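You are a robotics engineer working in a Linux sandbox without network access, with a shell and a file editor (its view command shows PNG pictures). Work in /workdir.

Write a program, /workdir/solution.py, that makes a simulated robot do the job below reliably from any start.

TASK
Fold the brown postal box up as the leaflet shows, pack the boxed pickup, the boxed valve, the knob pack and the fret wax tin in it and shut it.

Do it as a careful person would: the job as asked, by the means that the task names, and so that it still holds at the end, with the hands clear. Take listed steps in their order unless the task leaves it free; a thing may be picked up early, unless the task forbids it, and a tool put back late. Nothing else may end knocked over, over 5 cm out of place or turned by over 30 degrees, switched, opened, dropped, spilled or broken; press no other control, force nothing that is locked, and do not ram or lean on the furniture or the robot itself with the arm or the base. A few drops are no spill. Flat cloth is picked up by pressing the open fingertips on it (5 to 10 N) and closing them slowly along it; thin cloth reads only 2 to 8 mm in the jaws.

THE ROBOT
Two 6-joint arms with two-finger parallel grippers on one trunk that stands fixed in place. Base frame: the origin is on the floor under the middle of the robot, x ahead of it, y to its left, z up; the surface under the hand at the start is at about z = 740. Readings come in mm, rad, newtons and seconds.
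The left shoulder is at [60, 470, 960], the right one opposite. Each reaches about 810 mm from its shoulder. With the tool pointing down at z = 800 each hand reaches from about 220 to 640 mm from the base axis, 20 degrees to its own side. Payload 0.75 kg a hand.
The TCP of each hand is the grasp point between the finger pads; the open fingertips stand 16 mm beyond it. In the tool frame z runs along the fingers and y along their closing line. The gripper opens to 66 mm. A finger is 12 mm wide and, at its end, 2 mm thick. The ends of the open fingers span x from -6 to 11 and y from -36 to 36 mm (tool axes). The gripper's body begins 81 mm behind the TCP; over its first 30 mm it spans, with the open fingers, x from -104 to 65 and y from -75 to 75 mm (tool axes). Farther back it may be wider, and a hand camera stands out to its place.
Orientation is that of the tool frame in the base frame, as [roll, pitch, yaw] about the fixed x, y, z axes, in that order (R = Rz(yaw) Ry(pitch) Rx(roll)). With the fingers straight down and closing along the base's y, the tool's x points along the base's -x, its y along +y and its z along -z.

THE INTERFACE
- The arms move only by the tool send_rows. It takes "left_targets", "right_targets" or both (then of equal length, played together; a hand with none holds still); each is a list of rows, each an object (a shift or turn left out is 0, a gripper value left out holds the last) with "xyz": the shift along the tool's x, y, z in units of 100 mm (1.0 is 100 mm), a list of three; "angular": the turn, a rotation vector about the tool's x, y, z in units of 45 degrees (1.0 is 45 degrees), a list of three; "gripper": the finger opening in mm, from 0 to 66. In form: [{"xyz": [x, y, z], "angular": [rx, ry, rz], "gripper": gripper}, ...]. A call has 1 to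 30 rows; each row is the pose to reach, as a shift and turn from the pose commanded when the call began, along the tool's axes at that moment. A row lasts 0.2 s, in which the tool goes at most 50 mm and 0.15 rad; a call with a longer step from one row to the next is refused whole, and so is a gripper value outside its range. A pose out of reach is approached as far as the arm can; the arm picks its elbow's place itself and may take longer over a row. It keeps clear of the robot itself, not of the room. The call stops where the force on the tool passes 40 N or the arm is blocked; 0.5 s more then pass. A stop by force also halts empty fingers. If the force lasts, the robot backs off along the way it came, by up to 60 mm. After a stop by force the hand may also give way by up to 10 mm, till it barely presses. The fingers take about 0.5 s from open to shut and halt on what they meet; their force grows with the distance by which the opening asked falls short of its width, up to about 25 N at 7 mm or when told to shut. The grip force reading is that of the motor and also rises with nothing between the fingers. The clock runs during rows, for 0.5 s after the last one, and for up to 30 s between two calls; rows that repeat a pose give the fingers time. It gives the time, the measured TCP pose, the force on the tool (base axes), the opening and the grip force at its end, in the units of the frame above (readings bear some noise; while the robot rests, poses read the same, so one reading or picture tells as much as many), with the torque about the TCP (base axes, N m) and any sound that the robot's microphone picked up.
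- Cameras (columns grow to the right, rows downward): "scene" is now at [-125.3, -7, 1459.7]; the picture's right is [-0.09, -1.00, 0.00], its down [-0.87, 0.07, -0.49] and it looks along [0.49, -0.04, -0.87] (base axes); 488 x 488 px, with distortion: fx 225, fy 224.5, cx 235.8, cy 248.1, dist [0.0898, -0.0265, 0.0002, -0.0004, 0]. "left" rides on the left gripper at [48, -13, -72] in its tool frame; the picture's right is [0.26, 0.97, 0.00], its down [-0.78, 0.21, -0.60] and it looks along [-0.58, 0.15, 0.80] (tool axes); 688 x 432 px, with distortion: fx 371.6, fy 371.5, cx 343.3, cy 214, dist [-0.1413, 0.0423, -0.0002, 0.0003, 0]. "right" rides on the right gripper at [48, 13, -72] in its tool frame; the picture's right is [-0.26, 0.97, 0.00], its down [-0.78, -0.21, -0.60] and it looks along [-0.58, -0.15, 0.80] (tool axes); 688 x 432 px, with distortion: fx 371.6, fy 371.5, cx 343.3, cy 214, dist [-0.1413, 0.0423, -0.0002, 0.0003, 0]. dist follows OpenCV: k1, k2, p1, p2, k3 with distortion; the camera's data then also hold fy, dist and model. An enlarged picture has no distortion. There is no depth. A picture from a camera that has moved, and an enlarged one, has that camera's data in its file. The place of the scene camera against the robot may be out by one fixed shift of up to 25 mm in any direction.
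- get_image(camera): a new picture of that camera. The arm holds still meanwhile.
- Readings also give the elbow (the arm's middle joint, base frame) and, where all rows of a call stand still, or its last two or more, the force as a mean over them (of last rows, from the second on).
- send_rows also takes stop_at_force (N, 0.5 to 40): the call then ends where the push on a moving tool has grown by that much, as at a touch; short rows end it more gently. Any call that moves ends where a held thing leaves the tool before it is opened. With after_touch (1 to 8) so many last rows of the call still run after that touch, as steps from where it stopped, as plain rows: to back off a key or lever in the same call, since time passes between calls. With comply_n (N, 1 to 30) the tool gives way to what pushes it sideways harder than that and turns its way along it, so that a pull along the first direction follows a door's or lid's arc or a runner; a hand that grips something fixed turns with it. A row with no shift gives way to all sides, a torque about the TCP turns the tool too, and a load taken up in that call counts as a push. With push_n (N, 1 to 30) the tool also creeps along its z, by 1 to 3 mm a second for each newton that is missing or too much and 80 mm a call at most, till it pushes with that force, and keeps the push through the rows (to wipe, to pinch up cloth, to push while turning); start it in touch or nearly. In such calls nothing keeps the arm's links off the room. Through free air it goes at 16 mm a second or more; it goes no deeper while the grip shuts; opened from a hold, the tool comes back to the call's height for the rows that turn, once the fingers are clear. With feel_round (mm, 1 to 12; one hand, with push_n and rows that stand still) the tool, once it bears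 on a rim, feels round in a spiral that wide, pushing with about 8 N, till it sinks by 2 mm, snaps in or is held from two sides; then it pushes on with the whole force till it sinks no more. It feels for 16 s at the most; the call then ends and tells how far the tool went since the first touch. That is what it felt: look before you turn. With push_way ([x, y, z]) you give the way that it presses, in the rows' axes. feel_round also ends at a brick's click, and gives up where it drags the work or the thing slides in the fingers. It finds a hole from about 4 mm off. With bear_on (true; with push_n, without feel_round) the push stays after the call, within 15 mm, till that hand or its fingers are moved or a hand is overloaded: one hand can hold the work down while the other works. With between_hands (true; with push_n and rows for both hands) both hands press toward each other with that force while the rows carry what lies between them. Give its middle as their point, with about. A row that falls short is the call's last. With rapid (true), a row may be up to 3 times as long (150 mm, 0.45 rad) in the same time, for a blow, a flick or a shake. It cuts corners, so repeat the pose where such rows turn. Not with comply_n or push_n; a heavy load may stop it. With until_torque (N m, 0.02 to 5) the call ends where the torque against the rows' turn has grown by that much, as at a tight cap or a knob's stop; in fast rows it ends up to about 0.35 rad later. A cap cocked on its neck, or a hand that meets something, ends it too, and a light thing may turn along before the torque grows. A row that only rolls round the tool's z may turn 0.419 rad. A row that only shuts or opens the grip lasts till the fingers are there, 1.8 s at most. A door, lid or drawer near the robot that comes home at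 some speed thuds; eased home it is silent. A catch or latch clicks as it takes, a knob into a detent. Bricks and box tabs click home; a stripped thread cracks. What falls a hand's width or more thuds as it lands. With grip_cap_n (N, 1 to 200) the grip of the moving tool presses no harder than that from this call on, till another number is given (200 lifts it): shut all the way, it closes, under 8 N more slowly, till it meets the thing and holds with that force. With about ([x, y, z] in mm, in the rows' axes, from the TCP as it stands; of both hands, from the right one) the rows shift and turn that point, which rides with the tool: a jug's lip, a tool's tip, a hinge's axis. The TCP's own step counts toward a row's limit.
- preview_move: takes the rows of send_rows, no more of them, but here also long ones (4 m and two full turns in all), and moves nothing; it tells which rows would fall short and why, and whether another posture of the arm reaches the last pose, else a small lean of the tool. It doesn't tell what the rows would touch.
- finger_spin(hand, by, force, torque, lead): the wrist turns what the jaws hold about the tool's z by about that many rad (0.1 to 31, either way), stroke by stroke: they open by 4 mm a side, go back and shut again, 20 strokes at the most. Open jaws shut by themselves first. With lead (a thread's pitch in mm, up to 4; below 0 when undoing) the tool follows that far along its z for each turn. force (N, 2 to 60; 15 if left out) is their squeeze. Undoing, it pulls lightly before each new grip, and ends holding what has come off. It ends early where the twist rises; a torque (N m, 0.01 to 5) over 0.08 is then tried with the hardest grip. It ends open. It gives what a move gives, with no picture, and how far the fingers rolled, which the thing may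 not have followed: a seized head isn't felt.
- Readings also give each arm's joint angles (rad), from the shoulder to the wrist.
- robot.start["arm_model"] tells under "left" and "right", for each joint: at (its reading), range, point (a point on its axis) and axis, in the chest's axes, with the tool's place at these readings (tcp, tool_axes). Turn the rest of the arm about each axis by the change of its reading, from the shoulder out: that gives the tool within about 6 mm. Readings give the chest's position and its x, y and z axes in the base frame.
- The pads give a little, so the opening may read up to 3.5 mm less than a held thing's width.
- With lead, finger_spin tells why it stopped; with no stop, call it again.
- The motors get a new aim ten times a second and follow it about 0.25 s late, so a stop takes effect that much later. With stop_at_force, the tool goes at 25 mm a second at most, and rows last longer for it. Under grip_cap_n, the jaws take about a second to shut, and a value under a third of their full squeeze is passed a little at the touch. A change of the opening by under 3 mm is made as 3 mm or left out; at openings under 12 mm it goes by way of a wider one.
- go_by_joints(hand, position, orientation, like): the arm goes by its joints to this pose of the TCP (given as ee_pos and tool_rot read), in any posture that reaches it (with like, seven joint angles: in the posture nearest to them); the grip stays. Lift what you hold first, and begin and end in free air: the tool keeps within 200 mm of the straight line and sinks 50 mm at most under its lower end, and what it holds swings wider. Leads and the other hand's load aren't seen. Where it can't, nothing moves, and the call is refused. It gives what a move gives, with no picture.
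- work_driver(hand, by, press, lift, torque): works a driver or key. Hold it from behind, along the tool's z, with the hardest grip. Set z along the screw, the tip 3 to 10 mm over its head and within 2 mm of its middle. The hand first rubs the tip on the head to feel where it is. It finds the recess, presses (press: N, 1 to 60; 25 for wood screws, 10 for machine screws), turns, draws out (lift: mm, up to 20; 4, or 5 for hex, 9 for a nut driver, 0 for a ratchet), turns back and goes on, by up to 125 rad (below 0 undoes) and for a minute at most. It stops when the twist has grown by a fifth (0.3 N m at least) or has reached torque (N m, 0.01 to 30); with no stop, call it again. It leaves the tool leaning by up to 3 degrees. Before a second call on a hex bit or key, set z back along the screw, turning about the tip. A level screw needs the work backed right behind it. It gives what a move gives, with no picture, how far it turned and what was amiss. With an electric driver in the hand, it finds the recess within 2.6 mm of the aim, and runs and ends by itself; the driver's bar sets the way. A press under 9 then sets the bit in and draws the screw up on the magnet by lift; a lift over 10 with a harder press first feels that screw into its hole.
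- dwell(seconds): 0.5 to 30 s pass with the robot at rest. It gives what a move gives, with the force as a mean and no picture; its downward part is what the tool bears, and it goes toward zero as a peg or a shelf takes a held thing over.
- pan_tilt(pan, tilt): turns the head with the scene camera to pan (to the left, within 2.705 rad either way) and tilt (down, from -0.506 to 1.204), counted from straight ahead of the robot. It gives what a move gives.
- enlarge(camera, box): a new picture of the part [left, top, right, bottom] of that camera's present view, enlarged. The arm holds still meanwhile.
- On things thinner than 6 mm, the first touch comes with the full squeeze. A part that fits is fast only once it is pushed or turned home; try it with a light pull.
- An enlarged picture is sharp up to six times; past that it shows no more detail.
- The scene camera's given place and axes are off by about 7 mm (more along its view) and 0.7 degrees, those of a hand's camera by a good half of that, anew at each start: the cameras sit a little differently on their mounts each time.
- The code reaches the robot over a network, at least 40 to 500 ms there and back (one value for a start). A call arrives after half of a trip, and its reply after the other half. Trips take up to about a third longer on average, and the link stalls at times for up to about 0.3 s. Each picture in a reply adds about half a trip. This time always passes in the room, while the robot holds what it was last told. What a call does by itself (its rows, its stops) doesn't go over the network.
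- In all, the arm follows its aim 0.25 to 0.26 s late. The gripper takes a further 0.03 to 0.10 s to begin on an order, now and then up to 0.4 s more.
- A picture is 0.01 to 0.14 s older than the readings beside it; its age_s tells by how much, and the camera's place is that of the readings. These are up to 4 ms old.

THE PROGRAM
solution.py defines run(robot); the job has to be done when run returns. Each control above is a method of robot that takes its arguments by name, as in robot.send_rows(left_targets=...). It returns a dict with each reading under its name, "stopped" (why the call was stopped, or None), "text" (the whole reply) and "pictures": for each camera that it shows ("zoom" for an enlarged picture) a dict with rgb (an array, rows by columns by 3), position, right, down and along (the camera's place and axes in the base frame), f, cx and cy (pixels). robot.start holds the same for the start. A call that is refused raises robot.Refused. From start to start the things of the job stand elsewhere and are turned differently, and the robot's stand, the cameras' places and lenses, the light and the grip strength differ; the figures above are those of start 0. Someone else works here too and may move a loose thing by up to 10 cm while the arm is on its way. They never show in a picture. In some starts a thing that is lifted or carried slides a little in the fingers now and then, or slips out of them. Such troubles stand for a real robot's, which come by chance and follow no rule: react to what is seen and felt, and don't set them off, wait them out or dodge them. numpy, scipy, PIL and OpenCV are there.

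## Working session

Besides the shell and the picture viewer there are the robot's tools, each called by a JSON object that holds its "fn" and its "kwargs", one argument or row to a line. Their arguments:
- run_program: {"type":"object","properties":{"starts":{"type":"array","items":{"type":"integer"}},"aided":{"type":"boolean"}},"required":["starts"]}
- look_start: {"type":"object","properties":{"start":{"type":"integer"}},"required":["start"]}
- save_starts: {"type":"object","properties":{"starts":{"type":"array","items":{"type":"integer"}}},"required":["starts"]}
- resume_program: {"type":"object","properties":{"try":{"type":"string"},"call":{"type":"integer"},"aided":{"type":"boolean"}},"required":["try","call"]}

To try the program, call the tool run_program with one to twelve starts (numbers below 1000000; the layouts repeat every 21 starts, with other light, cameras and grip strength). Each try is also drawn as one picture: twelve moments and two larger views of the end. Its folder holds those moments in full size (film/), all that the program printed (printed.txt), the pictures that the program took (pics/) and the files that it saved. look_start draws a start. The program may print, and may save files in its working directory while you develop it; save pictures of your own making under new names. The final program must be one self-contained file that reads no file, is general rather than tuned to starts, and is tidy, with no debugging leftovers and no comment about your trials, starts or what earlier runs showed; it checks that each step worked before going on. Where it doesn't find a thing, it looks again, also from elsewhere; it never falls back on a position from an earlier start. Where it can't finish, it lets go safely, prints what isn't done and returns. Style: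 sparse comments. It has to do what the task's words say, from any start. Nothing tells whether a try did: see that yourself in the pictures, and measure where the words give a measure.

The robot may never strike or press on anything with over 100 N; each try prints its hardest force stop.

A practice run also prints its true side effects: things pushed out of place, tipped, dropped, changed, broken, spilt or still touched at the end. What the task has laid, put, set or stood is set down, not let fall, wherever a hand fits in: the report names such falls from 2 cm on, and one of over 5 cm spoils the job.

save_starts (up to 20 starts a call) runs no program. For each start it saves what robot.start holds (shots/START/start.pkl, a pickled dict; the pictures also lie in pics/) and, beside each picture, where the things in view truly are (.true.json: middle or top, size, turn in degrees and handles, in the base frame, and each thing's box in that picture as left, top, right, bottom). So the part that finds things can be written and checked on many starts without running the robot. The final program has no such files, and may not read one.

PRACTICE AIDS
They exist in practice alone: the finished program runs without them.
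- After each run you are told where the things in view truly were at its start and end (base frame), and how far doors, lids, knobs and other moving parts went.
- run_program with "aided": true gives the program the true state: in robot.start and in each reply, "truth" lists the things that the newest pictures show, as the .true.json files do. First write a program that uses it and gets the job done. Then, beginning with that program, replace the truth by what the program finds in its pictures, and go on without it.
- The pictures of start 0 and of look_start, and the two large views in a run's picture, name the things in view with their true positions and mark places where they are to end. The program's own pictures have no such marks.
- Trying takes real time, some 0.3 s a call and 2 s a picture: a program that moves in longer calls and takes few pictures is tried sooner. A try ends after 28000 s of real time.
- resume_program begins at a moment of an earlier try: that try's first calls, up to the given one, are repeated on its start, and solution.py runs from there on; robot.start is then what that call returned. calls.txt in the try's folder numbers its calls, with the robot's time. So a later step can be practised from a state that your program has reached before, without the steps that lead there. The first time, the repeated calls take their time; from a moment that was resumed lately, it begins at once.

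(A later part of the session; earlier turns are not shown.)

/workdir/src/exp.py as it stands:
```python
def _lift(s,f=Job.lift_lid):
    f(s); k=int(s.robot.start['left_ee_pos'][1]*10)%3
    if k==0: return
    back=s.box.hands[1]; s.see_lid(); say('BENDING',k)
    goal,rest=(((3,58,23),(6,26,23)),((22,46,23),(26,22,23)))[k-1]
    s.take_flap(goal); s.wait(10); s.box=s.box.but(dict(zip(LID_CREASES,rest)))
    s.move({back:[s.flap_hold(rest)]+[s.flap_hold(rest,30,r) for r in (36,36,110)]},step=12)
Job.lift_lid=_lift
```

{"fn": "run_program", "kwargs": {
  "starts": [119,120,121,122,123,124,125,126],
  "aided": true
}}

```text
start 119: the program ran to its end; ended at 960 s after 453 calls; force stops 0; side effects: none; picture: runs/068_start119/film.png
truly, at the start (base frame, mm): brown postal box middle [347.0, -11.0, 741.0], turned -37.0 degrees; boxed pickup middle [532.0, -417.0, 752.0], turned -107.0 degrees; brown postal box inside top [348.0, -10.0, 743.0], turned -37.0 degrees; boxed valve middle [310.0, -322.0, 753.0], turned 32.0 degrees; knob pack middle [386.0, 337.0, 751.0], turned -110.0 degrees; fret wax tin middle [608.0, 346.0, 750.0], turned 130.0 degrees; brown postal box front wall middle [282.0, -97.0, 741.0], turned to -0.0 degrees (shut 90.0, open 0.0); brown postal box right front ear middle [380.0, -171.0, 741.0], turned to -0.0 degrees (shut 90.0, open 0.0); brown postal box wall top middle [263.0, -121.0, 741.0], turned to -0.0 degrees (shut 90.0, open 0.0); brown postal box inner wall middle [246.0, -145.0, 741.0], turned to -0.0 degrees (shut 90.0, open 0.0); brown postal box right side middle [445.0, -86.0, 741.0], turned to 0.0 degrees (shut 90.0, open 0.0); brown postal box left back ear middle [315.0, 149.0, 741.0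], turned to 0.0 degrees (shut 90.0, open 0.0); brown postal box left side middle [249.0, 63.0, 741.0], turned to 0.0 degrees (shut 90.0, open 0.0); brown postal box back wall middle [413.0, 75.0, 741.0], turned to -0.0 degrees (shut 90.0, open 0.0); brown postal box right back ear middle [510.0, 0.0, 741.0], turned to 0.0 degrees (shut 90.0, open 0.0); brown postal box left lid wing middle [388.0, 228.0, 741.0], turned to 0.0 degrees (shut 90.0, open 0.0)
truly, at the end (base frame, mm): brown postal box middle [418.0, -33.0, 741.0], turned -2.0 degrees; boxed pickup middle [532.0, -417.0, 752.0], turned -107.0 degrees; brown postal box inside top [418.0, -31.0, 743.0], turned -2.0 degrees; boxed valve middle [310.0, -322.0, 753.0], turned 32.0 degrees; knob pack middle [377.0, 436.0, 751.0], turned 180.0 degrees; fret wax tin middle [608.0, 346.0, 750.0], turned 130.0 degrees; brown postal box lid flap middle [425.0, 234.0, 870.0], turned to -1.9 degrees (shut 90.0, open 0.0); brown postal box wall top middle [416.0, -111.0, 795.0], turned to 83.3 degrees (shut 90.0, open 0.0); brown postal box inner wall middle [416.0, -107.0, 769.0], turned to 95.9 degrees (shut 90.0, open 0.0); brown postal box front wall middle [416.0, -114.0, 768.0], turned to 89.5 degrees (shut 90.0, open 0.0); brown postal box left side middle [321.0, -30.0, 768.0], turned to 88.9 degrees (shut 90.0, open 0.0); brown postal box right side middle [515.0, -35.0, 768.0], turned to 88.9 degrees (shut 90.0, open 0.0); brown postal box left back ear middle [352.0, 48.0, 769.0], turned to 89.5 degrees (shut 90.0, open 0.0); brown postal box right back ear middle [488.0, 45.0, 769.0], turned to 87.1 degrees (shut 90.0, open 0.0); brown postal box lid middle [423.0, 158.0, 808.0], turned to 20.6 degrees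 (shut 90.0, open 0.0); brown postal box back wall middle [421.0, 74.0, 750.0], turned to 19.0 degrees (shut 90.0, open 0.0)
truly, parts that move: brown postal box front wall turns from 90 (shut) to 0 (open) degrees: -0 at the start, -0.1 to 90.5 on the way, 89.5 at the end; brown postal box right front ear turns from 90 (shut) to 0 (open) degrees: -0 at the start, -24.5 to 157.8 on the way, 89.6 at the end; brown postal box wall top turns from 90 (shut) to 0 (open) degrees: -0 at the start, -0.1 to 85.2 on the way, 83.3 at the end; brown postal box inner wall turns from 90 (shut) to 0 (open) degrees: -0 at the start, -0 to 125.2 on the way, 95.9 at the end; brown postal box right side turns from 90 (shut) to 0 (open) degrees: 0 at the start, 0 to 145.1 on the way, 88.9 at the end; brown postal box left back ear turns from 90 (shut) to 0 (open) degrees: 0 at the start, -25.7 to 154.8 on the way, 89.5 at the end; brown postal box left side turns from 90 (shut) to 0 (open) degrees: 0 at the start, 0 to 145.4 on the way, 88.9 at the end; brown postal box back wall turns from 90 (shut) to 0 (open) degrees: -0 at the start, -2 to 90.5 on the way, 19 at the end
raise the back wall: the back wall has not come up
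raise the back wall: the back wall has not come up
raise the back wall: the back wall has not come up
raise the back wall: the back wall has not come up
GAVE UP at 10 raise the back wall

start 120: the program ran to its end; ended at 1312 s after 539 calls; force stops 0; side effects: none; picture: runs/068_start120/film.png
truly, at the start (base frame, mm): brown postal box middle [448.0, 39.0, 741.0], turned -175.0 degrees; boxed pickup middle [542.0, -387.0, 752.0], turned 44.0 degrees; brown postal box inside top [448.0, 38.0, 743.0], turned -175.0 degrees; boxed valve middle [279.0, -230.0, 753.0], turned -77.0 degrees; knob pack middle [672.0, 283.0, 751.0], turned 171.0 degrees; fret wax tin middle [341.0, 379.0, 750.0], turned -171.0 degrees; brown postal box right front ear middle [317.0, 137.0, 741.0], turned to -0.0 degrees (shut 90.0, open 0.0); brown postal box right side middle [325.0, 29.0, 741.0], turned to 0.0 degrees (shut 90.0, open 0.0); brown postal box front wall middle [439.0, 147.0, 741.0], turned to -0.0 degrees (shut 90.0, open 0.0); brown postal box wall top middle [437.0, 177.0, 741.0], turned to -0.0 degrees (shut 90.0, open 0.0); brown postal box inner wall middle [435.0, 206.0, 741.0], turned to -0.0 degrees (shut 90.0, open 0.0); brown postal box right lid wing middle [353.0, -184.0, 741.0], turned to 0.0 degrees (shut 90.0, open 0.0); brown postal box right back ear middle [334.0, -78.0, 741.0], turned to 0.0 degrees (shut 90.0, open 0.0); brown postal box lid middle [465.0, -171.0, 741.0], turned to 0.0 degrees (shut 90.0, open 0.0); brown postal box back wall middle [456.0, -69.0, 741.0], turned to -0.0 degrees (shut 90.0, open 0.0); brown postal box lid flap middle [472.0, -270.0, 741.0], turned to 0.0 degrees (shut 90.0, open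 0.0)
truly, at the end (base frame, mm): brown postal box middle [412.0, 28.0, 741.0], turned 179.0 degrees; fret wax tin middle [455.0, -14.0, 753.0], turned -49.0 degrees; brown postal box wall top middle [414.0, 107.0, 795.0], turned to 90.0 degrees (shut 90.0, open 0.0); brown postal box front wall middle [414.0, 110.0, 768.0], turned to 89.5 degrees (shut 90.0, open 0.0); brown postal box inner wall middle [414.0, 103.0, 768.0], turned to 89.2 degrees (shut 90.0, open 0.0); brown postal box lid flap middle [414.0, 99.0, 766.0], turned to 85.8 degrees (shut 90.0, open 0.0); brown postal box right back ear middle [344.0, -49.0, 768.0], turned to 89.5 degrees (shut 90.0, open 0.0); brown postal box back wall middle [411.0, -54.0, 768.0], turned to 88.4 degrees (shut 90.0, open 0.0)
truly, parts that move: brown postal box right front ear turns from 90 (shut) to 0 (open) degrees: -0 at the start, -47.7 to 156.5 on the way, 89.6 at the end; brown postal box right side turns from 90 (shut) to 0 (open) degrees: 0 at the start, 0 to 152 on the way, 89.3 at the end; brown postal box front wall turns from 90 (shut) to 0 (open) degrees: -0 at the start, -0.1 to 90.5 on the way, 89.5 at the end; brown postal box wall top turns from 90 (shut) to 0 (open) degrees: -0 at the start, -0.1 to 92.3 on the way, 90 at the end; brown postal box inner wall turns from 90 (shut) to 0 (open) degrees: -0 at the start, -0 to 130.3 on the way, 89.2 at the end; brown postal box right lid wing turns from 90 (shut) to 0 (open) degrees: 0 at the start, -0.3 to 144 on the way, 88.1 at the end; brown postal box right back ear turns from 90 (shut) to 0 (open) degrees: 0 at the start, -47.7 to 153.4 on the way, 89.5 at the end; brown postal box lid turns from 90 (shut) to 0 (open) degrees: 0 at the start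, -0.1 to 94.1 on the way, 94.1 at the end
raise the back wall: the back wall has not come up
ALL DONE

start 121: the program ran to its end; ended at 990 s after 461 calls; force stops 0; side effects: none; picture: runs/068_start121/film.png
truly, at the start (base frame, mm): brown postal box middle [447.0, -45.0, 741.0], turned 20.0 degrees; boxed pickup middle [358.0, -459.0, 752.0], turned 180.0 degrees; brown postal box inside top [446.0, -43.0, 743.0], turned 20.0 degrees; boxed valve middle [514.0, -291.0, 753.0], turned 4.0 degrees; knob pack middle [365.0, 344.0, 751.0], turned -173.0 degrees; fret wax tin middle [641.0, 356.0, 750.0], turned -39.0 degrees; brown postal box lid middle [376.0, 154.0, 741.0], turned to 0.0 degrees (shut 90.0, open 0.0); brown postal box left lid wing middle [269.0, 119.0, 741.0], turned to 0.0 degrees (shut 90.0, open 0.0); brown postal box back wall middle [410.0, 57.0, 741.0], turned to -0.0 degrees (shut 90.0, open 0.0); brown postal box left back ear middle [295.0, 15.0, 741.0], turned to 0.0 degrees (shut 90.0, open 0.0); brown postal box lid flap middle [342.0, 246.0, 741.0], turned to 0.0 degrees (shut 90.0, open 0.0); brown postal box right lid wing middle [480.0, 195.0, 741.0], turned to 0.0 degrees (shut 90.0, open 0.0); brown postal box left front ear middle [368.0, -188.0, 741.0], turned to -0.0 degrees (shut 90.0, open 0.0); brown postal box left side middle [331.0, -87.0, 741.0], turned to 0.0 degrees (shut 90.0, open 0.0); brown postal box right back ear middle [526.0, 98.0, 741.0], turned to 0.0 degrees (shut 90.0, open 0.0); brown postal box front wall middle [484.0, -147.0, 741.0], turned to -0.0 degrees (shut 90.0, open 0.0)
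truly, at the end (base frame, mm): brown postal box middle [411.0, -26.0, 741.0], turned 0.0 degrees; boxed pickup middle [358.0, -459.0, 752.0], turned 180.0 degrees; brown postal box inside top [411.0, -24.0, 743.0], turned 0.0 degrees; boxed valve middle [531.0, -306.0, 753.0], turned 0.0 degrees; knob pack middle [433.0, 450.0, 751.0], turned -180.0 degrees; fret wax tin middle [641.0, 356.0, 750.0], turned -39.0 degrees; brown postal box lid flap middle [409.0, 240.0, 871.0], turned to -2.0 degrees (shut 90.0, open 0.0); brown postal box wall top middle [411.0, -104.0, 795.0], turned to 86.8 degrees (shut 90.0, open 0.0); brown postal box inner wall middle [411.0, -100.0, 769.0], turned to 92.5 degrees (shut 90.0, open 0.0); brown postal box front wall middle [411.0, -107.0, 768.0], turned to 89.5 degrees (shut 90.0, open 0.0); brown postal box right side middle [508.0, -25.0, 768.0], turned to 89.0 degrees (shut 90.0, open 0.0); brown postal box left side middle [314.0, -26.0, 768.0], turned to 89.2 degrees (shut 90.0, open 0.0); brown postal box lid middle [410.0, 165.0, 808.0], turned to 21.9 degrees (shut 90.0, open 0.0); brown postal box right back ear middle [478.0, 54.0, 768.0], turned to 87.6 degrees (shut 90.0, open 0.0); brown postal box left back ear middle [343.0, 53.0, 768.0], turned to 88.5 degrees (shut 90.0, open 0.0); brown postal box left lid wing middle [297.0, 166.0, 810.0], turned to 0.1 degrees (shut 90.0, open 0.0)
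truly, parts that move: brown postal box lid turns from 90 (shut) to 0 (open) degrees: 0 at the start, -0.1 to 23.2 on the way, 21.9 at the end; brown postal box left lid wing turns from 90 (shut) to 0 (open) degrees: 0 at the start, 0 to 0.1 on the way, 0.1 at the end; brown postal box back wall turns from 90 (shut) to 0 (open) degrees: -0 at the start, -1.6 to 90.5 on the way, 69.6 at the end; brown postal box left back ear turns from 90 (shut) to 0 (open) degrees: 0 at the start, -42.6 to 153.5 on the way, 88.5 at the end; brown postal box lid flap turns from 90 (shut) to 0 (open) degrees: 0 at the start, -18.5 to 48.7 on the way, -2 at the end; brown postal box right lid wing turns from 90 (shut) to 0 (open) degrees: 0 at the start, 0 to 0.1 on the way, 0 at the end; brown postal box left front ear turns from 90 (shut) to 0 (open) degrees: -0 at the start, -42.7 to 156 on the way, 89.6 at the end; brown postal box left side turns from 90 (shut) to 0 (open) degrees: 0 at the start, 0 to 150.5 on the way, 89.2 at the end
raise the back wall: the back wall has not come up
raise the back wall: the back wall has not come up
raise the back wall: the back wall has not come up
raise the back wall: the back wall has not come up
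GAVE UP at 10 raise the back wall

start 122: the program ran to its end; ended at 967 s after 448 calls; force stops 0; side effects: none; picture: runs/068_start122/film.png
truly, at the start (base frame, mm): brown postal box middle [450.0, -105.0, 741.0], turned 31.0 degrees; boxed pickup middle [517.0, -353.0, 752.0], turned 29.0 degrees; brown postal box inside top [449.0, -104.0, 743.0], turned 31.0 degrees; boxed valve middle [293.0, -435.0, 753.0], turned -174.0 degrees; knob pack middle [408.0, 415.0, 751.0], turned 120.0 degrees; fret wax tin middle [274.0, 315.0, 750.0], turned -165.0 degrees; brown postal box lid flap middle [292.0, 161.0, 741.0], turned to 0.0 degrees (shut 90.0, open 0.0); brown postal box lid middle [342.0, 76.0, 741.0], turned to 0.0 degrees (shut 90.0, open 0.0); brown postal box left side middle [344.0, -168.0, 741.0], turned to 0.0 degrees (shut 90.0, open 0.0); brown postal box left front ear middle [400.0, -261.0, 741.0], turned to -0.0 degrees (shut 90.0, open 0.0); brown postal box right lid wing middle [437.0, 137.0, 741.0], turned to 0.0 degrees (shut 90.0, open 0.0); brown postal box left lid wing middle [244.0, 22.0, 741.0], turned to 0.0 degrees (shut 90.0, open 0.0); brown postal box back wall middle [395.0, -12.0, 741.0], turned to -0.0 degrees (shut 90.0, open 0.0); brown postal box front wall middle [506.0, -198.0, 741.0], turned to -0.0 degrees (shut 90.0, open 0.0); brown postal box left back ear middle [290.0, -76.0, 741.0], turned to 0.0 degrees (shut 90.0, open 0.0); brown postal box wall top middle [521.0, -224.0, 741.0], turned to -0.0 degrees (shut 90.0, open 0.0)
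truly, at the end (base frame, mm): brown postal box middle [406.0, -27.0, 741.0], turned -1.0 degrees; boxed pickup middle [517.0, -353.0, 752.0], turned 29.0 degrees; brown postal box inside top [406.0, -26.0, 743.0], turned -1.0 degrees; boxed valve middle [293.0, -435.0, 753.0], turned -174.0 degrees; knob pack middle [405.0, 442.0, 751.0], turned -180.0 degrees; fret wax tin middle [502.0, 368.0, 750.0], turned -165.0 degrees; brown postal box lid flap middle [410.0, 235.0, 875.0], turned to -2.0 degrees (shut 90.0, open 0.0); brown postal box wall top middle [404.0, -106.0, 795.0], turned to 88.8 degrees (shut 90.0, open 0.0); brown postal box inner wall middle [405.0, -102.0, 769.0], turned to 90.4 degrees (shut 90.0, open 0.0); brown postal box front wall middle [404.0, -109.0, 768.0], turned to 89.5 degrees (shut 90.0, open 0.0); brown postal box left front ear middle [337.0, -105.0, 768.0], turned to 89.6 degrees (shut 90.0, open 0.0); brown postal box right side middle [503.0, -29.0, 768.0], turned to 89.1 degrees (shut 90.0, open 0.0); brown postal box left side middle [309.0, -26.0, 768.0], turned to 89.1 degrees (shut 90.0, open 0.0); brown postal box lid middle [409.0, 161.0, 809.0], turned to 24.3 degrees (shut 90.0, open 0.0); brown postal box left back ear middle [339.0, 52.0, 768.0], turned to 89.1 degrees (shut 90.0, open 0.0); brown postal box right back ear middle [475.0, 51.0, 768.0], turned to 86.9 degrees (shut 90.0, open 0.0)
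truly, parts that move: brown postal box lid flap turns from 90 (shut) to 0 (open) degrees: 0 at the start, -19.1 to 48.8 on the way, -2 at the end; brown postal box lid turns from 90 (shut) to 0 (open) degrees: 0 at the start, -0.1 to 24.3 on the way, 24.3 at the end; brown postal box left side turns from 90 (shut) to 0 (open) degrees: 0 at the start, 0 to 150.9 on the way, 89.1 at the end; brown postal box left front ear turns from 90 (shut) to 0 (open) degrees: -0 at the start, -44.5 to 156.5 on the way, 89.6 at the end; brown postal box right lid wing turns from 90 (shut) to 0 (open) degrees: 0 at the start, 0 to 0.1 on the way, 0 at the end; brown postal box left lid wing turns from 90 (shut) to 0 (open) degrees: 0 at the start, 0 to 0.2 on the way, 0.1 at the end; brown postal box back wall turns from 90 (shut) to 0 (open) degrees: -0 at the start, -1.7 to 90.5 on the way, 67.4 at the end; brown postal box front wall turns from 90 (shut) to 0 (open) degrees: -0 at the start, -0.1 to 90.5 on the way, 89.5 at the end
raise the back wall: the back wall has not come up
raise the back wall: the back wall has not come up
raise the back wall: the back wall has not come up
raise the back wall: the back wall has not come up
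GAVE UP at 10 raise the back wall

start 123: the program ran to its end; ended at 1234 s after 532 calls; force stops 0; side effects: none; picture: runs/068_start123/film.png
truly, at the start (base frame, mm): brown postal box middle [405.0, 0.0, 741.0], turned 21.0 degrees; boxed pickup middle [563.0, -388.0, 752.0], turned -151.0 degrees; brown postal box inside top [404.0, 1.0, 743.0], turned 21.0 degrees; boxed valve middle [399.0, -364.0, 753.0], turned -116.0 degrees; knob pack middle [602.0, 240.0, 751.0], turned -64.0 degrees; fret wax tin middle [454.0, 378.0, 750.0], turned 112.0 degrees; brown postal box lid middle [330.0, 198.0, 741.0], turned to -0.0 degrees (shut 90.0, open 0.0); brown postal box back wall middle [367.0, 101.0, 741.0], turned to -0.0 degrees (shut 90.0, open 0.0); brown postal box left lid wing middle [224.0, 161.0, 741.0], turned to 0.0 degrees (shut 90.0, open 0.0); brown postal box left front ear middle [328.0, -144.0, 741.0], turned to -0.0 degrees (shut 90.0, open 0.0); brown postal box left back ear middle [252.0, 57.0, 741.0], turned to 0.0 degrees (shut 90.0, open 0.0); brown postal box lid flap middle [295.0, 290.0, 741.0], turned to 0.0 degrees (shut 90.0, open 0.0); brown postal box right lid wing middle [434.0, 240.0, 741.0], turned to 0.0 degrees (shut 90.0, open 0.0); brown postal box left side middle [290.0, -44.0, 741.0], turned to 0.0 degrees (shut 90.0, open 0.0); brown postal box right back ear middle [482.0, 144.0, 741.0], turned to 0.0 degrees (shut 90.0, open 0.0); brown postal box front wall middle [443.0, -101.0, 741.0], turned to -0.0 degrees (shut 90.0, open 0.0)
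truly, at the end (base frame, mm): brown postal box middle [406.0, -31.0, 741.0], turned 0.0 degrees; fret wax tin middle [362.0, -58.0, 753.0], turned -159.0 degrees; brown postal box wall top middle [406.0, -109.0, 795.0], turned to 86.5 degrees (shut 90.0, open 0.0); brown postal box front wall middle [406.0, -112.0, 768.0], turned to 89.5 degrees (shut 90.0, open 0.0); brown postal box inner wall middle [406.0, -105.0, 769.0], turned to 92.7 degrees (shut 90.0, open 0.0); brown postal box lid flap middle [406.0, -101.0, 766.0], turned to 85.5 degrees (shut 90.0, open 0.0); brown postal box left back ear middle [340.0, 48.0, 768.0], turned to 89.5 degrees (shut 90.0, open 0.0); brown postal box back wall middle [407.0, 52.0, 768.0], turned to 88.2 degrees (shut 90.0, open 0.0)
truly, parts that move: brown postal box lid turns from 90 (shut) to 0 (open) degrees: -0 at the start, -0.1 to 94.3 on the way, 94.3 at the end; brown postal box back wall turns from 90 (shut) to 0 (open) degrees: -0 at the start, -1.5 to 90.5 on the way, 88.2 at the end; brown postal box left lid wing turns from 90 (shut) to 0 (open) degrees: 0 at the start, -0.4 to 143.5 on the way, 88.1 at the end; brown postal box left front ear turns from 90 (shut) to 0 (open) degrees: -0 at the start, -50 to 156.6 on the way, 89.6 at the end; brown postal box left back ear turns from 90 (shut) to 0 (open) degrees: 0 at the start, -50 to 153.7 on the way, 89.5 at the end; brown postal box lid flap turns from 90 (shut) to 0 (open) degrees: 0 at the start, -23.6 to 131.9 on the way, 85.5 at the end; brown postal box right lid wing turns from 90 (shut) to 0 (open) degrees: 0 at the start, 0 to 145.3 on the way, 88.1 at the end; brown postal box left side turns from 90 (shut) to 0 (open) degrees: 0 at the start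, 0 to 152.3 on the way, 89.7 at the end
ALL DONE

start 124: the program ran to its end; ended at 1002 s after 431 calls; force stops 0; side effects: none; picture: runs/068_start124/film.png
truly, at the start (base frame, mm): brown postal box middle [390.0, -38.0, 741.0], turned 9.0 degrees; boxed pickup middle [339.0, -355.0, 752.0], turned -54.0 degrees; brown postal box inside top [390.0, -37.0, 743.0], turned 9.0 degrees; boxed valve middle [447.0, -406.0, 753.0], turned 4.0 degrees; knob pack middle [554.0, 209.0, 751.0], turned -66.0 degrees; fret wax tin middle [512.0, 415.0, 750.0], turned -96.0 degrees; brown postal box inner wall middle [415.0, -204.0, 741.0], turned to -0.0 degrees (shut 90.0, open 0.0); brown postal box wall top middle [411.0, -175.0, 741.0], turned to -0.0 degrees (shut 90.0, open 0.0); brown postal box front wall middle [406.0, -145.0, 741.0], turned to -0.0 degrees (shut 90.0, open 0.0); brown postal box right front ear middle [528.0, -126.0, 741.0], turned to -0.0 degrees (shut 90.0, open 0.0); brown postal box left front ear middle [285.0, -163.0, 741.0], turned to -0.0 degrees (shut 90.0, open 0.0); brown postal box lid middle [358.0, 170.0, 741.0], turned to 0.0 degrees (shut 90.0, open 0.0); brown postal box left lid wing middle [246.0, 157.0, 741.0], turned to 0.0 degrees (shut 90.0, open 0.0); brown postal box back wall middle [373.0, 69.0, 741.0], turned to -0.0 degrees (shut 90.0, open 0.0); brown postal box lid flap middle [343.0, 268.0, 741.0], turned to 0.0 degrees (shut 90.0, open 0.0); brown postal box left back ear middle [252.0, 49.0, 741.0], turned to 0.0 degrees (shut 90.0, open 0.0)
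truly, at the end (base frame, mm): brown postal box middle [416.0, -26.0, 741.0], turned 1.0 degrees; boxed pickup middle [339.0, -355.0, 752.0], turned -54.0 degrees; brown postal box inside top [416.0, -24.0, 743.0], turned 1.0 degrees; boxed valve middle [447.0, -406.0, 753.0], turned 4.0 degrees; knob pack middle [594.0, 308.0, 751.0], turned -29.0 degrees; fret wax tin middle [512.0, 415.0, 750.0], turned -96.0 degrees; brown postal box lid flap middle [410.0, 239.0, 872.0], turned to -2.0 degrees (shut 90.0, open 0.0); brown postal box wall top middle [418.0, -104.0, 795.0], turned to 88.4 degrees (shut 90.0, open 0.0); brown postal box inner wall middle [418.0, -101.0, 769.0], turned to 90.9 degrees (shut 90.0, open 0.0); brown postal box front wall middle [418.0, -108.0, 768.0], turned to 89.5 degrees (shut 90.0, open 0.0); brown postal box right side middle [513.0, -24.0, 768.0], turned to 89.1 degrees (shut 90.0, open 0.0); brown postal box left side middle [320.0, -28.0, 768.0], turned to 90.6 degrees (shut 90.0, open 0.0); brown postal box right back ear middle [482.0, 55.0, 768.0], turned to 87.0 degrees (shut 90.0, open 0.0); brown postal box left back ear middle [347.0, 52.0, 768.0], turned to 86.9 degrees (shut 90.0, open 0.0); brown postal box lid middle [412.0, 164.0, 808.0], turned to 23.1 degrees (shut 90.0, open 0.0); brown postal box back wall middle [414.0, 81.0, 750.0], turned to 17.8 degrees (shut 90.0, open 0.0)
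truly, parts that move: brown postal box inner wall turns from 90 (shut) to 0 (open) degrees: -0 at the start, -0 to 129.5 on the way, 90.9 at the end; brown postal box wall top turns from 90 (shut) to 0 (open) degrees: -0 at the start, -0.1 to 90.4 on the way, 88.4 at the end; brown postal box front wall turns from 90 (shut) to 0 (open) degrees: -0 at the start, -0.1 to 90.5 on the way, 89.5 at the end; brown postal box right front ear turns from 90 (shut) to 0 (open) degrees: -0 at the start, -27 to 156.6 on the way, 89.6 at the end; brown postal box left front ear turns from 90 (shut) to 0 (open) degrees: -0 at the start, -47.4 to 158.3 on the way, 89.6 at the end; brown postal box lid turns from 90 (shut) to 0 (open) degrees: 0 at the start, -0.2 to 23.5 on the way, 23.1 at the end; brown postal box left lid wing turns from 90 (shut) to 0 (open) degrees: 0 at the start, 0 to 0.2 on the way, 0.1 at the end; brown postal box back wall turns from 90 (shut) to 0 (open) degrees: -0 at the start, -1.3 to 90.5 on the way, 17.8 at the end
raise the back wall: the back wall has not come up
raise the back wall: the back wall has not come up
raise the back wall: the back wall has not come up
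raise the back wall: the back wall has not come up
GAVE UP at 10 raise the back wall

start 125: the program ran to its end; ended at 1018 s after 410 calls; force stops 0; side effects: none; picture: runs/068_start125/film.png
truly, at the start (base frame, mm): brown postal box middle [464.0, -37.0, 741.0], turned 19.0 degrees; boxed pickup middle [474.0, -443.0, 752.0], turned 121.0 degrees; brown postal box inside top [463.0, -35.0, 743.0], turned 19.0 degrees; boxed valve middle [591.0, -511.0, 753.0], turned -119.0 degrees; knob pack middle [561.0, 363.0, 751.0], turned 103.0 degrees; fret wax tin middle [317.0, 355.0, 750.0], turned -127.0 degrees; brown postal box left lid wing middle [287.0, 129.0, 741.0], turned to 0.0 degrees (shut 90.0, open 0.0); brown postal box left front ear middle [383.0, -179.0, 741.0], turned to -0.0 degrees (shut 90.0, open 0.0); brown postal box lid middle [395.0, 163.0, 741.0], turned to 0.0 degrees (shut 90.0, open 0.0); brown postal box left back ear middle [312.0, 24.0, 741.0], turned to 0.0 degrees (shut 90.0, open 0.0); brown postal box back wall middle [428.0, 65.0, 741.0], turned to -0.0 degrees (shut 90.0, open 0.0); brown postal box lid flap middle [362.0, 256.0, 741.0], turned to 0.0 degrees (shut 90.0, open 0.0); brown postal box left side middle [347.0, -77.0, 741.0], turned to 0.0 degrees (shut 90.0, open 0.0); brown postal box wall top middle [509.0, -168.0, 741.0], turned to -0.0 degrees (shut 90.0, open 0.0); brown postal box inner wall middle [519.0, -195.0, 741.0], turned to -0.0 degrees (shut 90.0, open 0.0); brown postal box front wall middle [499.0, -139.0, 741.0], turned to -0.0 degrees (shut 90.0, open 0.0)
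truly, at the end (base frame, mm): brown postal box middle [411.0, -24.0, 741.0], turned 0.0 degrees; boxed pickup middle [474.0, -443.0, 752.0], turned 121.0 degrees; brown postal box inside top [411.0, -22.0, 743.0], turned 0.0 degrees; boxed valve middle [591.0, -511.0, 753.0], turned -119.0 degrees; knob pack middle [561.0, 363.0, 751.0], turned 103.0 degrees; fret wax tin middle [317.0, 355.0, 750.0], turned -127.0 degrees; brown postal box lid flap middle [413.0, 244.0, 868.0], turned to -1.9 degrees (shut 90.0, open 0.0); brown postal box wall top middle [411.0, -103.0, 795.0], turned to 89.2 degrees (shut 90.0, open 0.0); brown postal box inner wall middle [411.0, -99.0, 769.0], turned to 90.1 degrees (shut 90.0, open 0.0); brown postal box front wall middle [411.0, -106.0, 768.0], turned to 89.5 degrees (shut 90.0, open 0.0); brown postal box right side middle [508.0, -25.0, 768.0], turned to 89.2 degrees (shut 90.0, open 0.0); brown postal box left side middle [315.0, -24.0, 768.0], turned to 89.4 degrees (shut 90.0, open 0.0); brown postal box right back ear middle [479.0, 55.0, 768.0], turned to 88.0 degrees (shut 90.0, open 0.0); brown postal box left back ear middle [344.0, 55.0, 768.0], turned to 88.2 degrees (shut 90.0, open 0.0); brown postal box lid middle [412.0, 167.0, 806.0], turned to 21.6 degrees (shut 90.0, open 0.0); brown postal box back wall middle [412.0, 83.0, 750.0], turned to 17.9 degrees (shut 90.0, open 0.0)
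truly, parts that move: brown postal box left lid wing turns from 90 (shut) to 0 (open) degrees: 0 at the start, 0 to 0.2 on the way, 0.1 at the end; brown postal box left front ear turns from 90 (shut) to 0 (open) degrees: -0 at the start, -43.1 to 156.4 on the way, 89.6 at the end; brown postal box lid turns from 90 (shut) to 0 (open) degrees: 0 at the start, -0.1 to 22.1 on the way, 21.6 at the end; brown postal box left back ear turns from 90 (shut) to 0 (open) degrees: 0 at the start, -43 to 153.1 on the way, 88.2 at the end; brown postal box back wall turns from 90 (shut) to 0 (open) degrees: -0 at the start, -1.6 to 90.5 on the way, 17.9 at the end; brown postal box lid flap turns from 90 (shut) to 0 (open) degrees: 0 at the start, -19 to 49.8 on the way, -1.9 at the end; brown postal box left side turns from 90 (shut) to 0 (open) degrees: 0 at the start, 0 to 150.5 on the way, 89.4 at the end; brown postal box wall top turns from 90 (shut) to 0 (open) degrees: -0 at the start, -0.1 to 91.2 on the way, 89.2 at the end
raise the back wall: the back wall has not come up
raise the back wall: the back wall has not come up
raise the back wall: the back wall has not come up
raise the back wall: the back wall has not come up
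GAVE UP at 10 raise the back wall

start 126: the program ran to its end; ended at 1330 s after 548 calls; force stops 0; side effects: none; picture: runs/068_start126/film.png
truly, at the start (base frame, mm): brown postal box middle [436.0, -85.0, 741.0], turned 2.0 degrees; boxed pickup middle [492.0, -532.0, 752.0], turned 61.0 degrees; brown postal box inside top [436.0, -83.0, 743.0], turned 2.0 degrees; boxed valve middle [292.0, -380.0, 753.0], turned 47.0 degrees; knob pack middle [282.0, 264.0, 751.0], turned 91.0 degrees; fret wax tin middle [428.0, 317.0, 750.0], turned -113.0 degrees; brown postal box left lid wing middle [315.0, 125.0, 741.0], turned to 0.0 degrees (shut 90.0, open 0.0); brown postal box left back ear middle [309.0, 18.0, 741.0], turned to 0.0 degrees (shut 90.0, open 0.0); brown postal box lid middle [428.0, 126.0, 741.0], turned to 0.0 degrees (shut 90.0, open 0.0); brown postal box left front ear middle [317.0, -197.0, 741.0], turned to -0.0 degrees (shut 90.0, open 0.0); brown postal box back wall middle [432.0, 23.0, 741.0], turned to -0.0 degrees (shut 90.0, open 0.0); brown postal box inner wall middle [443.0, -252.0, 741.0], turned to -0.0 degrees (shut 90.0, open 0.0); brown postal box wall top middle [442.0, -223.0, 741.0], turned to -0.0 degrees (shut 90.0, open 0.0); brown postal box front wall middle [440.0, -193.0, 741.0], turned to -0.0 degrees (shut 90.0, open 0.0); brown postal box lid flap middle [424.0, 225.0, 741.0], turned to 0.0 degrees (shut 90.0, open 0.0); brown postal box left side middle [313.0, -90.0, 741.0], turned to 0.0 degrees (shut 90.0, open 0.0)
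truly, at the end (base frame, mm): brown postal box middle [410.0, -28.0, 741.0], turned 0.0 degrees; fret wax tin middle [366.0, -54.0, 753.0], turned 8.0 degrees; brown postal box wall top middle [410.0, -107.0, 795.0], turned to 87.0 degrees (shut 90.0, open 0.0); brown postal box left front ear middle [343.0, -107.0, 768.0], turned to 89.6 degrees (shut 90.0, open 0.0); brown postal box front wall middle [410.0, -110.0, 768.0], turned to 89.5 degrees (shut 90.0, open 0.0); brown postal box inner wall middle [410.0, -103.0, 769.0], turned to 92.3 degrees (shut 90.0, open 0.0); brown postal box lid flap middle [410.0, -98.0, 766.0], turned to 85.1 degrees (shut 90.0, open 0.0); brown postal box left back ear middle [342.0, 50.0, 768.0], turned to 89.5 degrees (shut 90.0, open 0.0); brown postal box back wall middle [409.0, 55.0, 768.0], turned to 87.7 degrees (shut 90.0, open 0.0); brown postal box left side middle [313.0, -29.0, 768.0], turned to 89.7 degrees (shut 90.0, open 0.0)
truly, parts that move: brown postal box left lid wing turns from 90 (shut) to 0 (open) degrees: 0 at the start, -0.2 to 143.3 on the way, 88.1 at the end; brown postal box left back ear turns from 90 (shut) to 0 (open) degrees: 0 at the start, -46.3 to 154 on the way, 89.5 at the end; brown postal box lid turns from 90 (shut) to 0 (open) degrees: 0 at the start, -4 to 94.7 on the way, 94.7 at the end; brown postal box left front ear turns from 90 (shut) to 0 (open) degrees: -0 at the start, -46.3 to 165.8 on the way, 89.6 at the end; brown postal box back wall turns from 90 (shut) to 0 (open) degrees: -0 at the start, -1.5 to 90.5 on the way, 87.7 at the end; brown postal box inner wall turns from 90 (shut) to 0 (open) degrees: -0 at the start, -0 to 125.8 on the way, 92.3 at the end; brown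 postal box wall top turns from 90 (shut) to 0 (open) degrees: -0 at the start, -0.2 to 89.2 on the way, 87 at the end; brown postal box front wall turns from 90 (shut) to 0 (open) degrees: -0 at the start, -0.1 to 90.5 on the way, 89.5 at the end
ALL DONE
```

```bash
cd /workdir; for n in 119 120 124; do echo == $n; grep -A400 "STEP 10" runs/068_start$n/log.txt | grep -E "BENDING|see_lid|take_flap|draw_lid|_lift" | cut -c1-170 | head -19; done
```

```text
== 119
369 SEE see_lid:1380<raise_back:1435 [408.5 -32.4] 359.2 err[-5.9  3.8] 0.3 flap=21 back=41 lid=4 
369 BENDING 1
371   m take_flap:1390<raise_back:1435 l [-15. 245. 176.] e[-0.3  0.5 -0.6] g49.8/50 F[ 2. -0.  3.]
372   m take_flap:1391<raise_back:1435 l [-15. 245. 176.] e[-0.6 -0.2 -1.5] g2.1/0 F[-1.  3.  2.]
373   m take_flap:1393<raise_back:1435 l [-15. 212. 174.] e[2.9 4.3 3.8] g2.1/0 F[-6.  9.  4.]
376 SEE see_lid:1380<raise_back:1436 [409.2 -33.2] 358.8 err[-6.2  4. ] 0.6 flap=21 back=10 lid=21 
381 SEE see_lid:1380<raise_back:1429 [409.1 -33.1] 358.8 err[-6.1  3.5] 0.3 flap=20 back=11 lid=21 
393   m take_flap:1389<draw_lid_up:1419 l [-15. 312. 149.] e[-0.4 -0.6 -2.3] g50.0/50 F[ 3. -1. -0.]
394   m take_flap:1390<draw_lid_up:1419 l [-15. 287. 118.] e[ 0.3  0.1 -0.2] g50.0/50 F[ 1. -0.  3.]
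395   m take_flap:1391<draw_lid_up:1419 l [-15. 287. 118.] e[-0.6  0.6 -1.4] g2.1/0 F[-0.  1.  2.]
400 SEE see_lid:1380<raise_back:1436 [409.6 -31.8] 358.9 err[-6.   3.8] 0.5 flap=3(-2) back=22(19) lid=16 
405 SEE see_lid:1380<raise_back:1429 [409.9 -31.7] 358.7 err[-5.9  3.6] 0.1 flap=1(-2) back=21 lid=17(20) 
417   m take_flap:1389<draw_lid_up:1419 l [-15. 310. 161.] e[1.1 0.5 0.4] g49.0/50 F[1. 0. 3.]
418   m take_flap:1390<draw_lid_up:1419 l [-15. 280. 137.] e[-0.3 -0.1  0.2] g49.0/50 F[-2.  1.  2.]
419   m take_flap:1391<draw_lid_up:1419 l [-15. 280. 137.] e[ 0.6 -0.6  0.2] g2.1/0 F[-2.  2.  2.]
424 SEE see_lid:1380<raise_back:1436 [410.6 -30.1] 358.9 err[-6.   3.9] 0.7 flap=2(-2) back=22(19) lid=17 
429 SEE see_lid:1380<raise_back:1429 [410.7 -30.3] 358.8 err[-6.   3.3] 0.2 flap=1(-2) back=21 lid=18(20) 
441   m take_flap:1389<draw_lid_up:1419 l [-15. 309. 163.] e[ 0.1 -0.3  0.4] g50.4/50 F[ 1. -1.  3.]
442   m take_flap:1390<draw_lid_up:1419 l [-15. 279. 138.] e[-1.6  0.1 -1.5] g50.4/50 F[-2.  1.  2.]
== 120
349 SEE see_lid:1380<raise_back:1435 [409.1  30.6] 179.0 err[3.7 0.4] 0.1 flap=22 back=42 lid=4 
349 BENDING 2
351   m take_flap:1390<raise_back:1435 r [-15. 241. 180.] e[-1.  -0.7  0.8] g49.0/50 F[2. 0. 3.]
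352   m take_flap:1391<raise_back:1435 r [-15. 241. 180.] e[-1.  -1.4 -0.5] g1.8/0 F[-1.  1.  4.]
353   m take_flap:1393<raise_back:1435 r [-15. 187. 199.] e[-0.4  3.6  6.3] g1.8/0 F[-10.  11.   7.]
356 SEE see_lid:1380<raise_back:1436 [410.   31.4] 179.5 err[  3.7 -10.4] 0.2 flap=21 back=32 lid=12 
361 SEE see_lid:1380<raise_back:1429 [410.6  30.8] 179.4 err[3.9 0.5] 0.3 flap=22 back=33 lid=11 
374   m take_flap:1390<draw_lid_up:1419 r [-15. 250. 170.] e[-0.6 -1.5  0.8] g50.0/50 F[1. 0. 3.]
375   m take_flap:1391<draw_lid_up:1419 r [-15. 250. 170.] e[-1.1 -0.7 -1.2] g1.8/0 F[1. 1. 4.]
380 SEE see_lid:1380<raise_back:1436 [411.4  29.3] 179.3 err[ 4.  -0.1] 0.2 flap=0(-2) back=43 lid=8 
381 SEE see_lid:1380<fold_wing:1444 [411.5  29.4] 179.1 err[ 4.1 -0. ] 0.1 flap=0(-2) back=42 lid=9 w+=3 
389 SEE see_lid:1380<fold_wing:1463 [411.2  28.4] 179.2 err[ 4. -0.] -0.0 flap=-2 back=40 lid=10 w+=85 
390 SEE see_lid:1380<fold_wing:1444 [411.3  28.6] 179.2 err[4.1 0.1] -0.0 flap=-2 back=40 lid=10 w+=85 w-=-1 
398 SEE see_lid:1380<fold_wing:1463 [412.   29.1] 179.1 err[3.8 0.2] -0.1 flap=-3 back=39(41) lid=10 w+=85 w-=84 
399 SEE see_lid:1380<fold_flap:1470 [412.   29.2] 179.1 err[3.8 0.3] -0.1 flap=-3 back=39(41) lid=10 w+=85 w-=84 
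401   m take_flap:1390<fold_flap:1472 r [-15. 247. 177.] e[-1.1 -1.4 -0.2] g49.7/50 F[2. 2. 2.]
402   m take_flap:1391<fold_flap:1472 r [-15. 247. 177.] e[-1.1 -1.1 -1.7] g1.8/0 F[-1.  1.  3.]
403   m take_flap:1393<fold_flap:1472 r [-15. 264.  29.] e[ 0.2  3.5 -1.9] g1.8/0 F[-9. 11.  4.]
== 124
347 SEE see_lid:1380<raise_back:1435 [408.2 -29.2] 1.0 err[-7.2 -0.3] -0.1 flap=25 back=41 lid=4 
347 BENDING 1
349   m take_flap:1390<raise_back:1435 l [-15. 242. 178.] e[ 0.3 -0.2 -0.5] g49.7/50 F[2. 0. 4.]
350   m take_flap:1391<raise_back:1435 l [-15. 242. 178.] e[-0.2 -0.  -1.6] g1.8/0 F[1. 1. 5.]
351   m take_flap:1393<raise_back:1435 l [-15. 212. 174.] e[2.9 3.1 1.3] g2.0/0 F[-7. 10.  3.]
354 SEE see_lid:1380<raise_back:1436 [408.8 -29.8] 0.8 err[-7.5  4.4] -0.1 flap=25 back=10 lid=21 
359 SEE see_lid:1380<raise_back:1429 [408.1 -30.5] 0.7 err[-7.2  4.2] 0.0 flap=25(23) back=10 lid=21 
371   m take_flap:1389<draw_lid_up:1419 l [-15. 307. 151.] e[ 1.7 -2.8  0.4] g49.7/50 F[ 6. -2. -2.]
372   m take_flap:1390<draw_lid_up:1419 l [-15. 285. 119.] e[0.8 0.1 0. ] g49.7/50 F[1. 1. 4.]
373   m take_flap:1391<draw_lid_up:1419 l [-15. 285. 119.] e[ 0.1 -0.4 -1.4] g1.8/0 F[-1.  1.  3.]
378 SEE see_lid:1380<raise_back:1436 [408.8 -28.4] 1.1 err[-7.   7.8] 0.2 flap=3(-2) back=21 lid=18 
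383 SEE see_lid:1380<raise_back:1429 [408.7 -29.1] 0.8 err[-7.1  7. ] -0.0 flap=1(-2) back=19 lid=20 
395   m take_flap:1389<draw_lid_up:1419 l [-15. 309. 161.] e[-0.7 -0.6  0.3] g49.1/50 F[ 1. -1.  3.]
396   m take_flap:1390<draw_lid_up:1419 l [-15. 279. 137.] e[ 0.2 -1.6  0.1] g49.1/50 F[-6.  1.  2.]
397   m take_flap:1391<draw_lid_up:1419 l [-15. 279. 137.] e[ 1.8 -2.3  0.1] g1.8/0 F[-5.  2.  4.]
402 SEE see_lid:1380<raise_back:1436 [409.1 -26.2] 1.5 err[-7.3  7.6] 0.2 flap=2(-2) back=21 lid=18 
407 SEE see_lid:1380<raise_back:1429 [408.5 -27.1] 1.1 err[-7.2  7.5] -0.1 flap=1(-2) back=19 lid=20 
419   m take_flap:1389<draw_lid_up:1419 l [-15. 308. 163.] e[ 0.2 -0.4 -0.8] g50.4/50 F[ 0. -0.  2.]
420   m take_flap:1390<draw_lid_up:1419 l [-15. 278. 138.] e[ 1.1  0.5 -0.3] g50.4/50 F[-6.  2.  1.]
```

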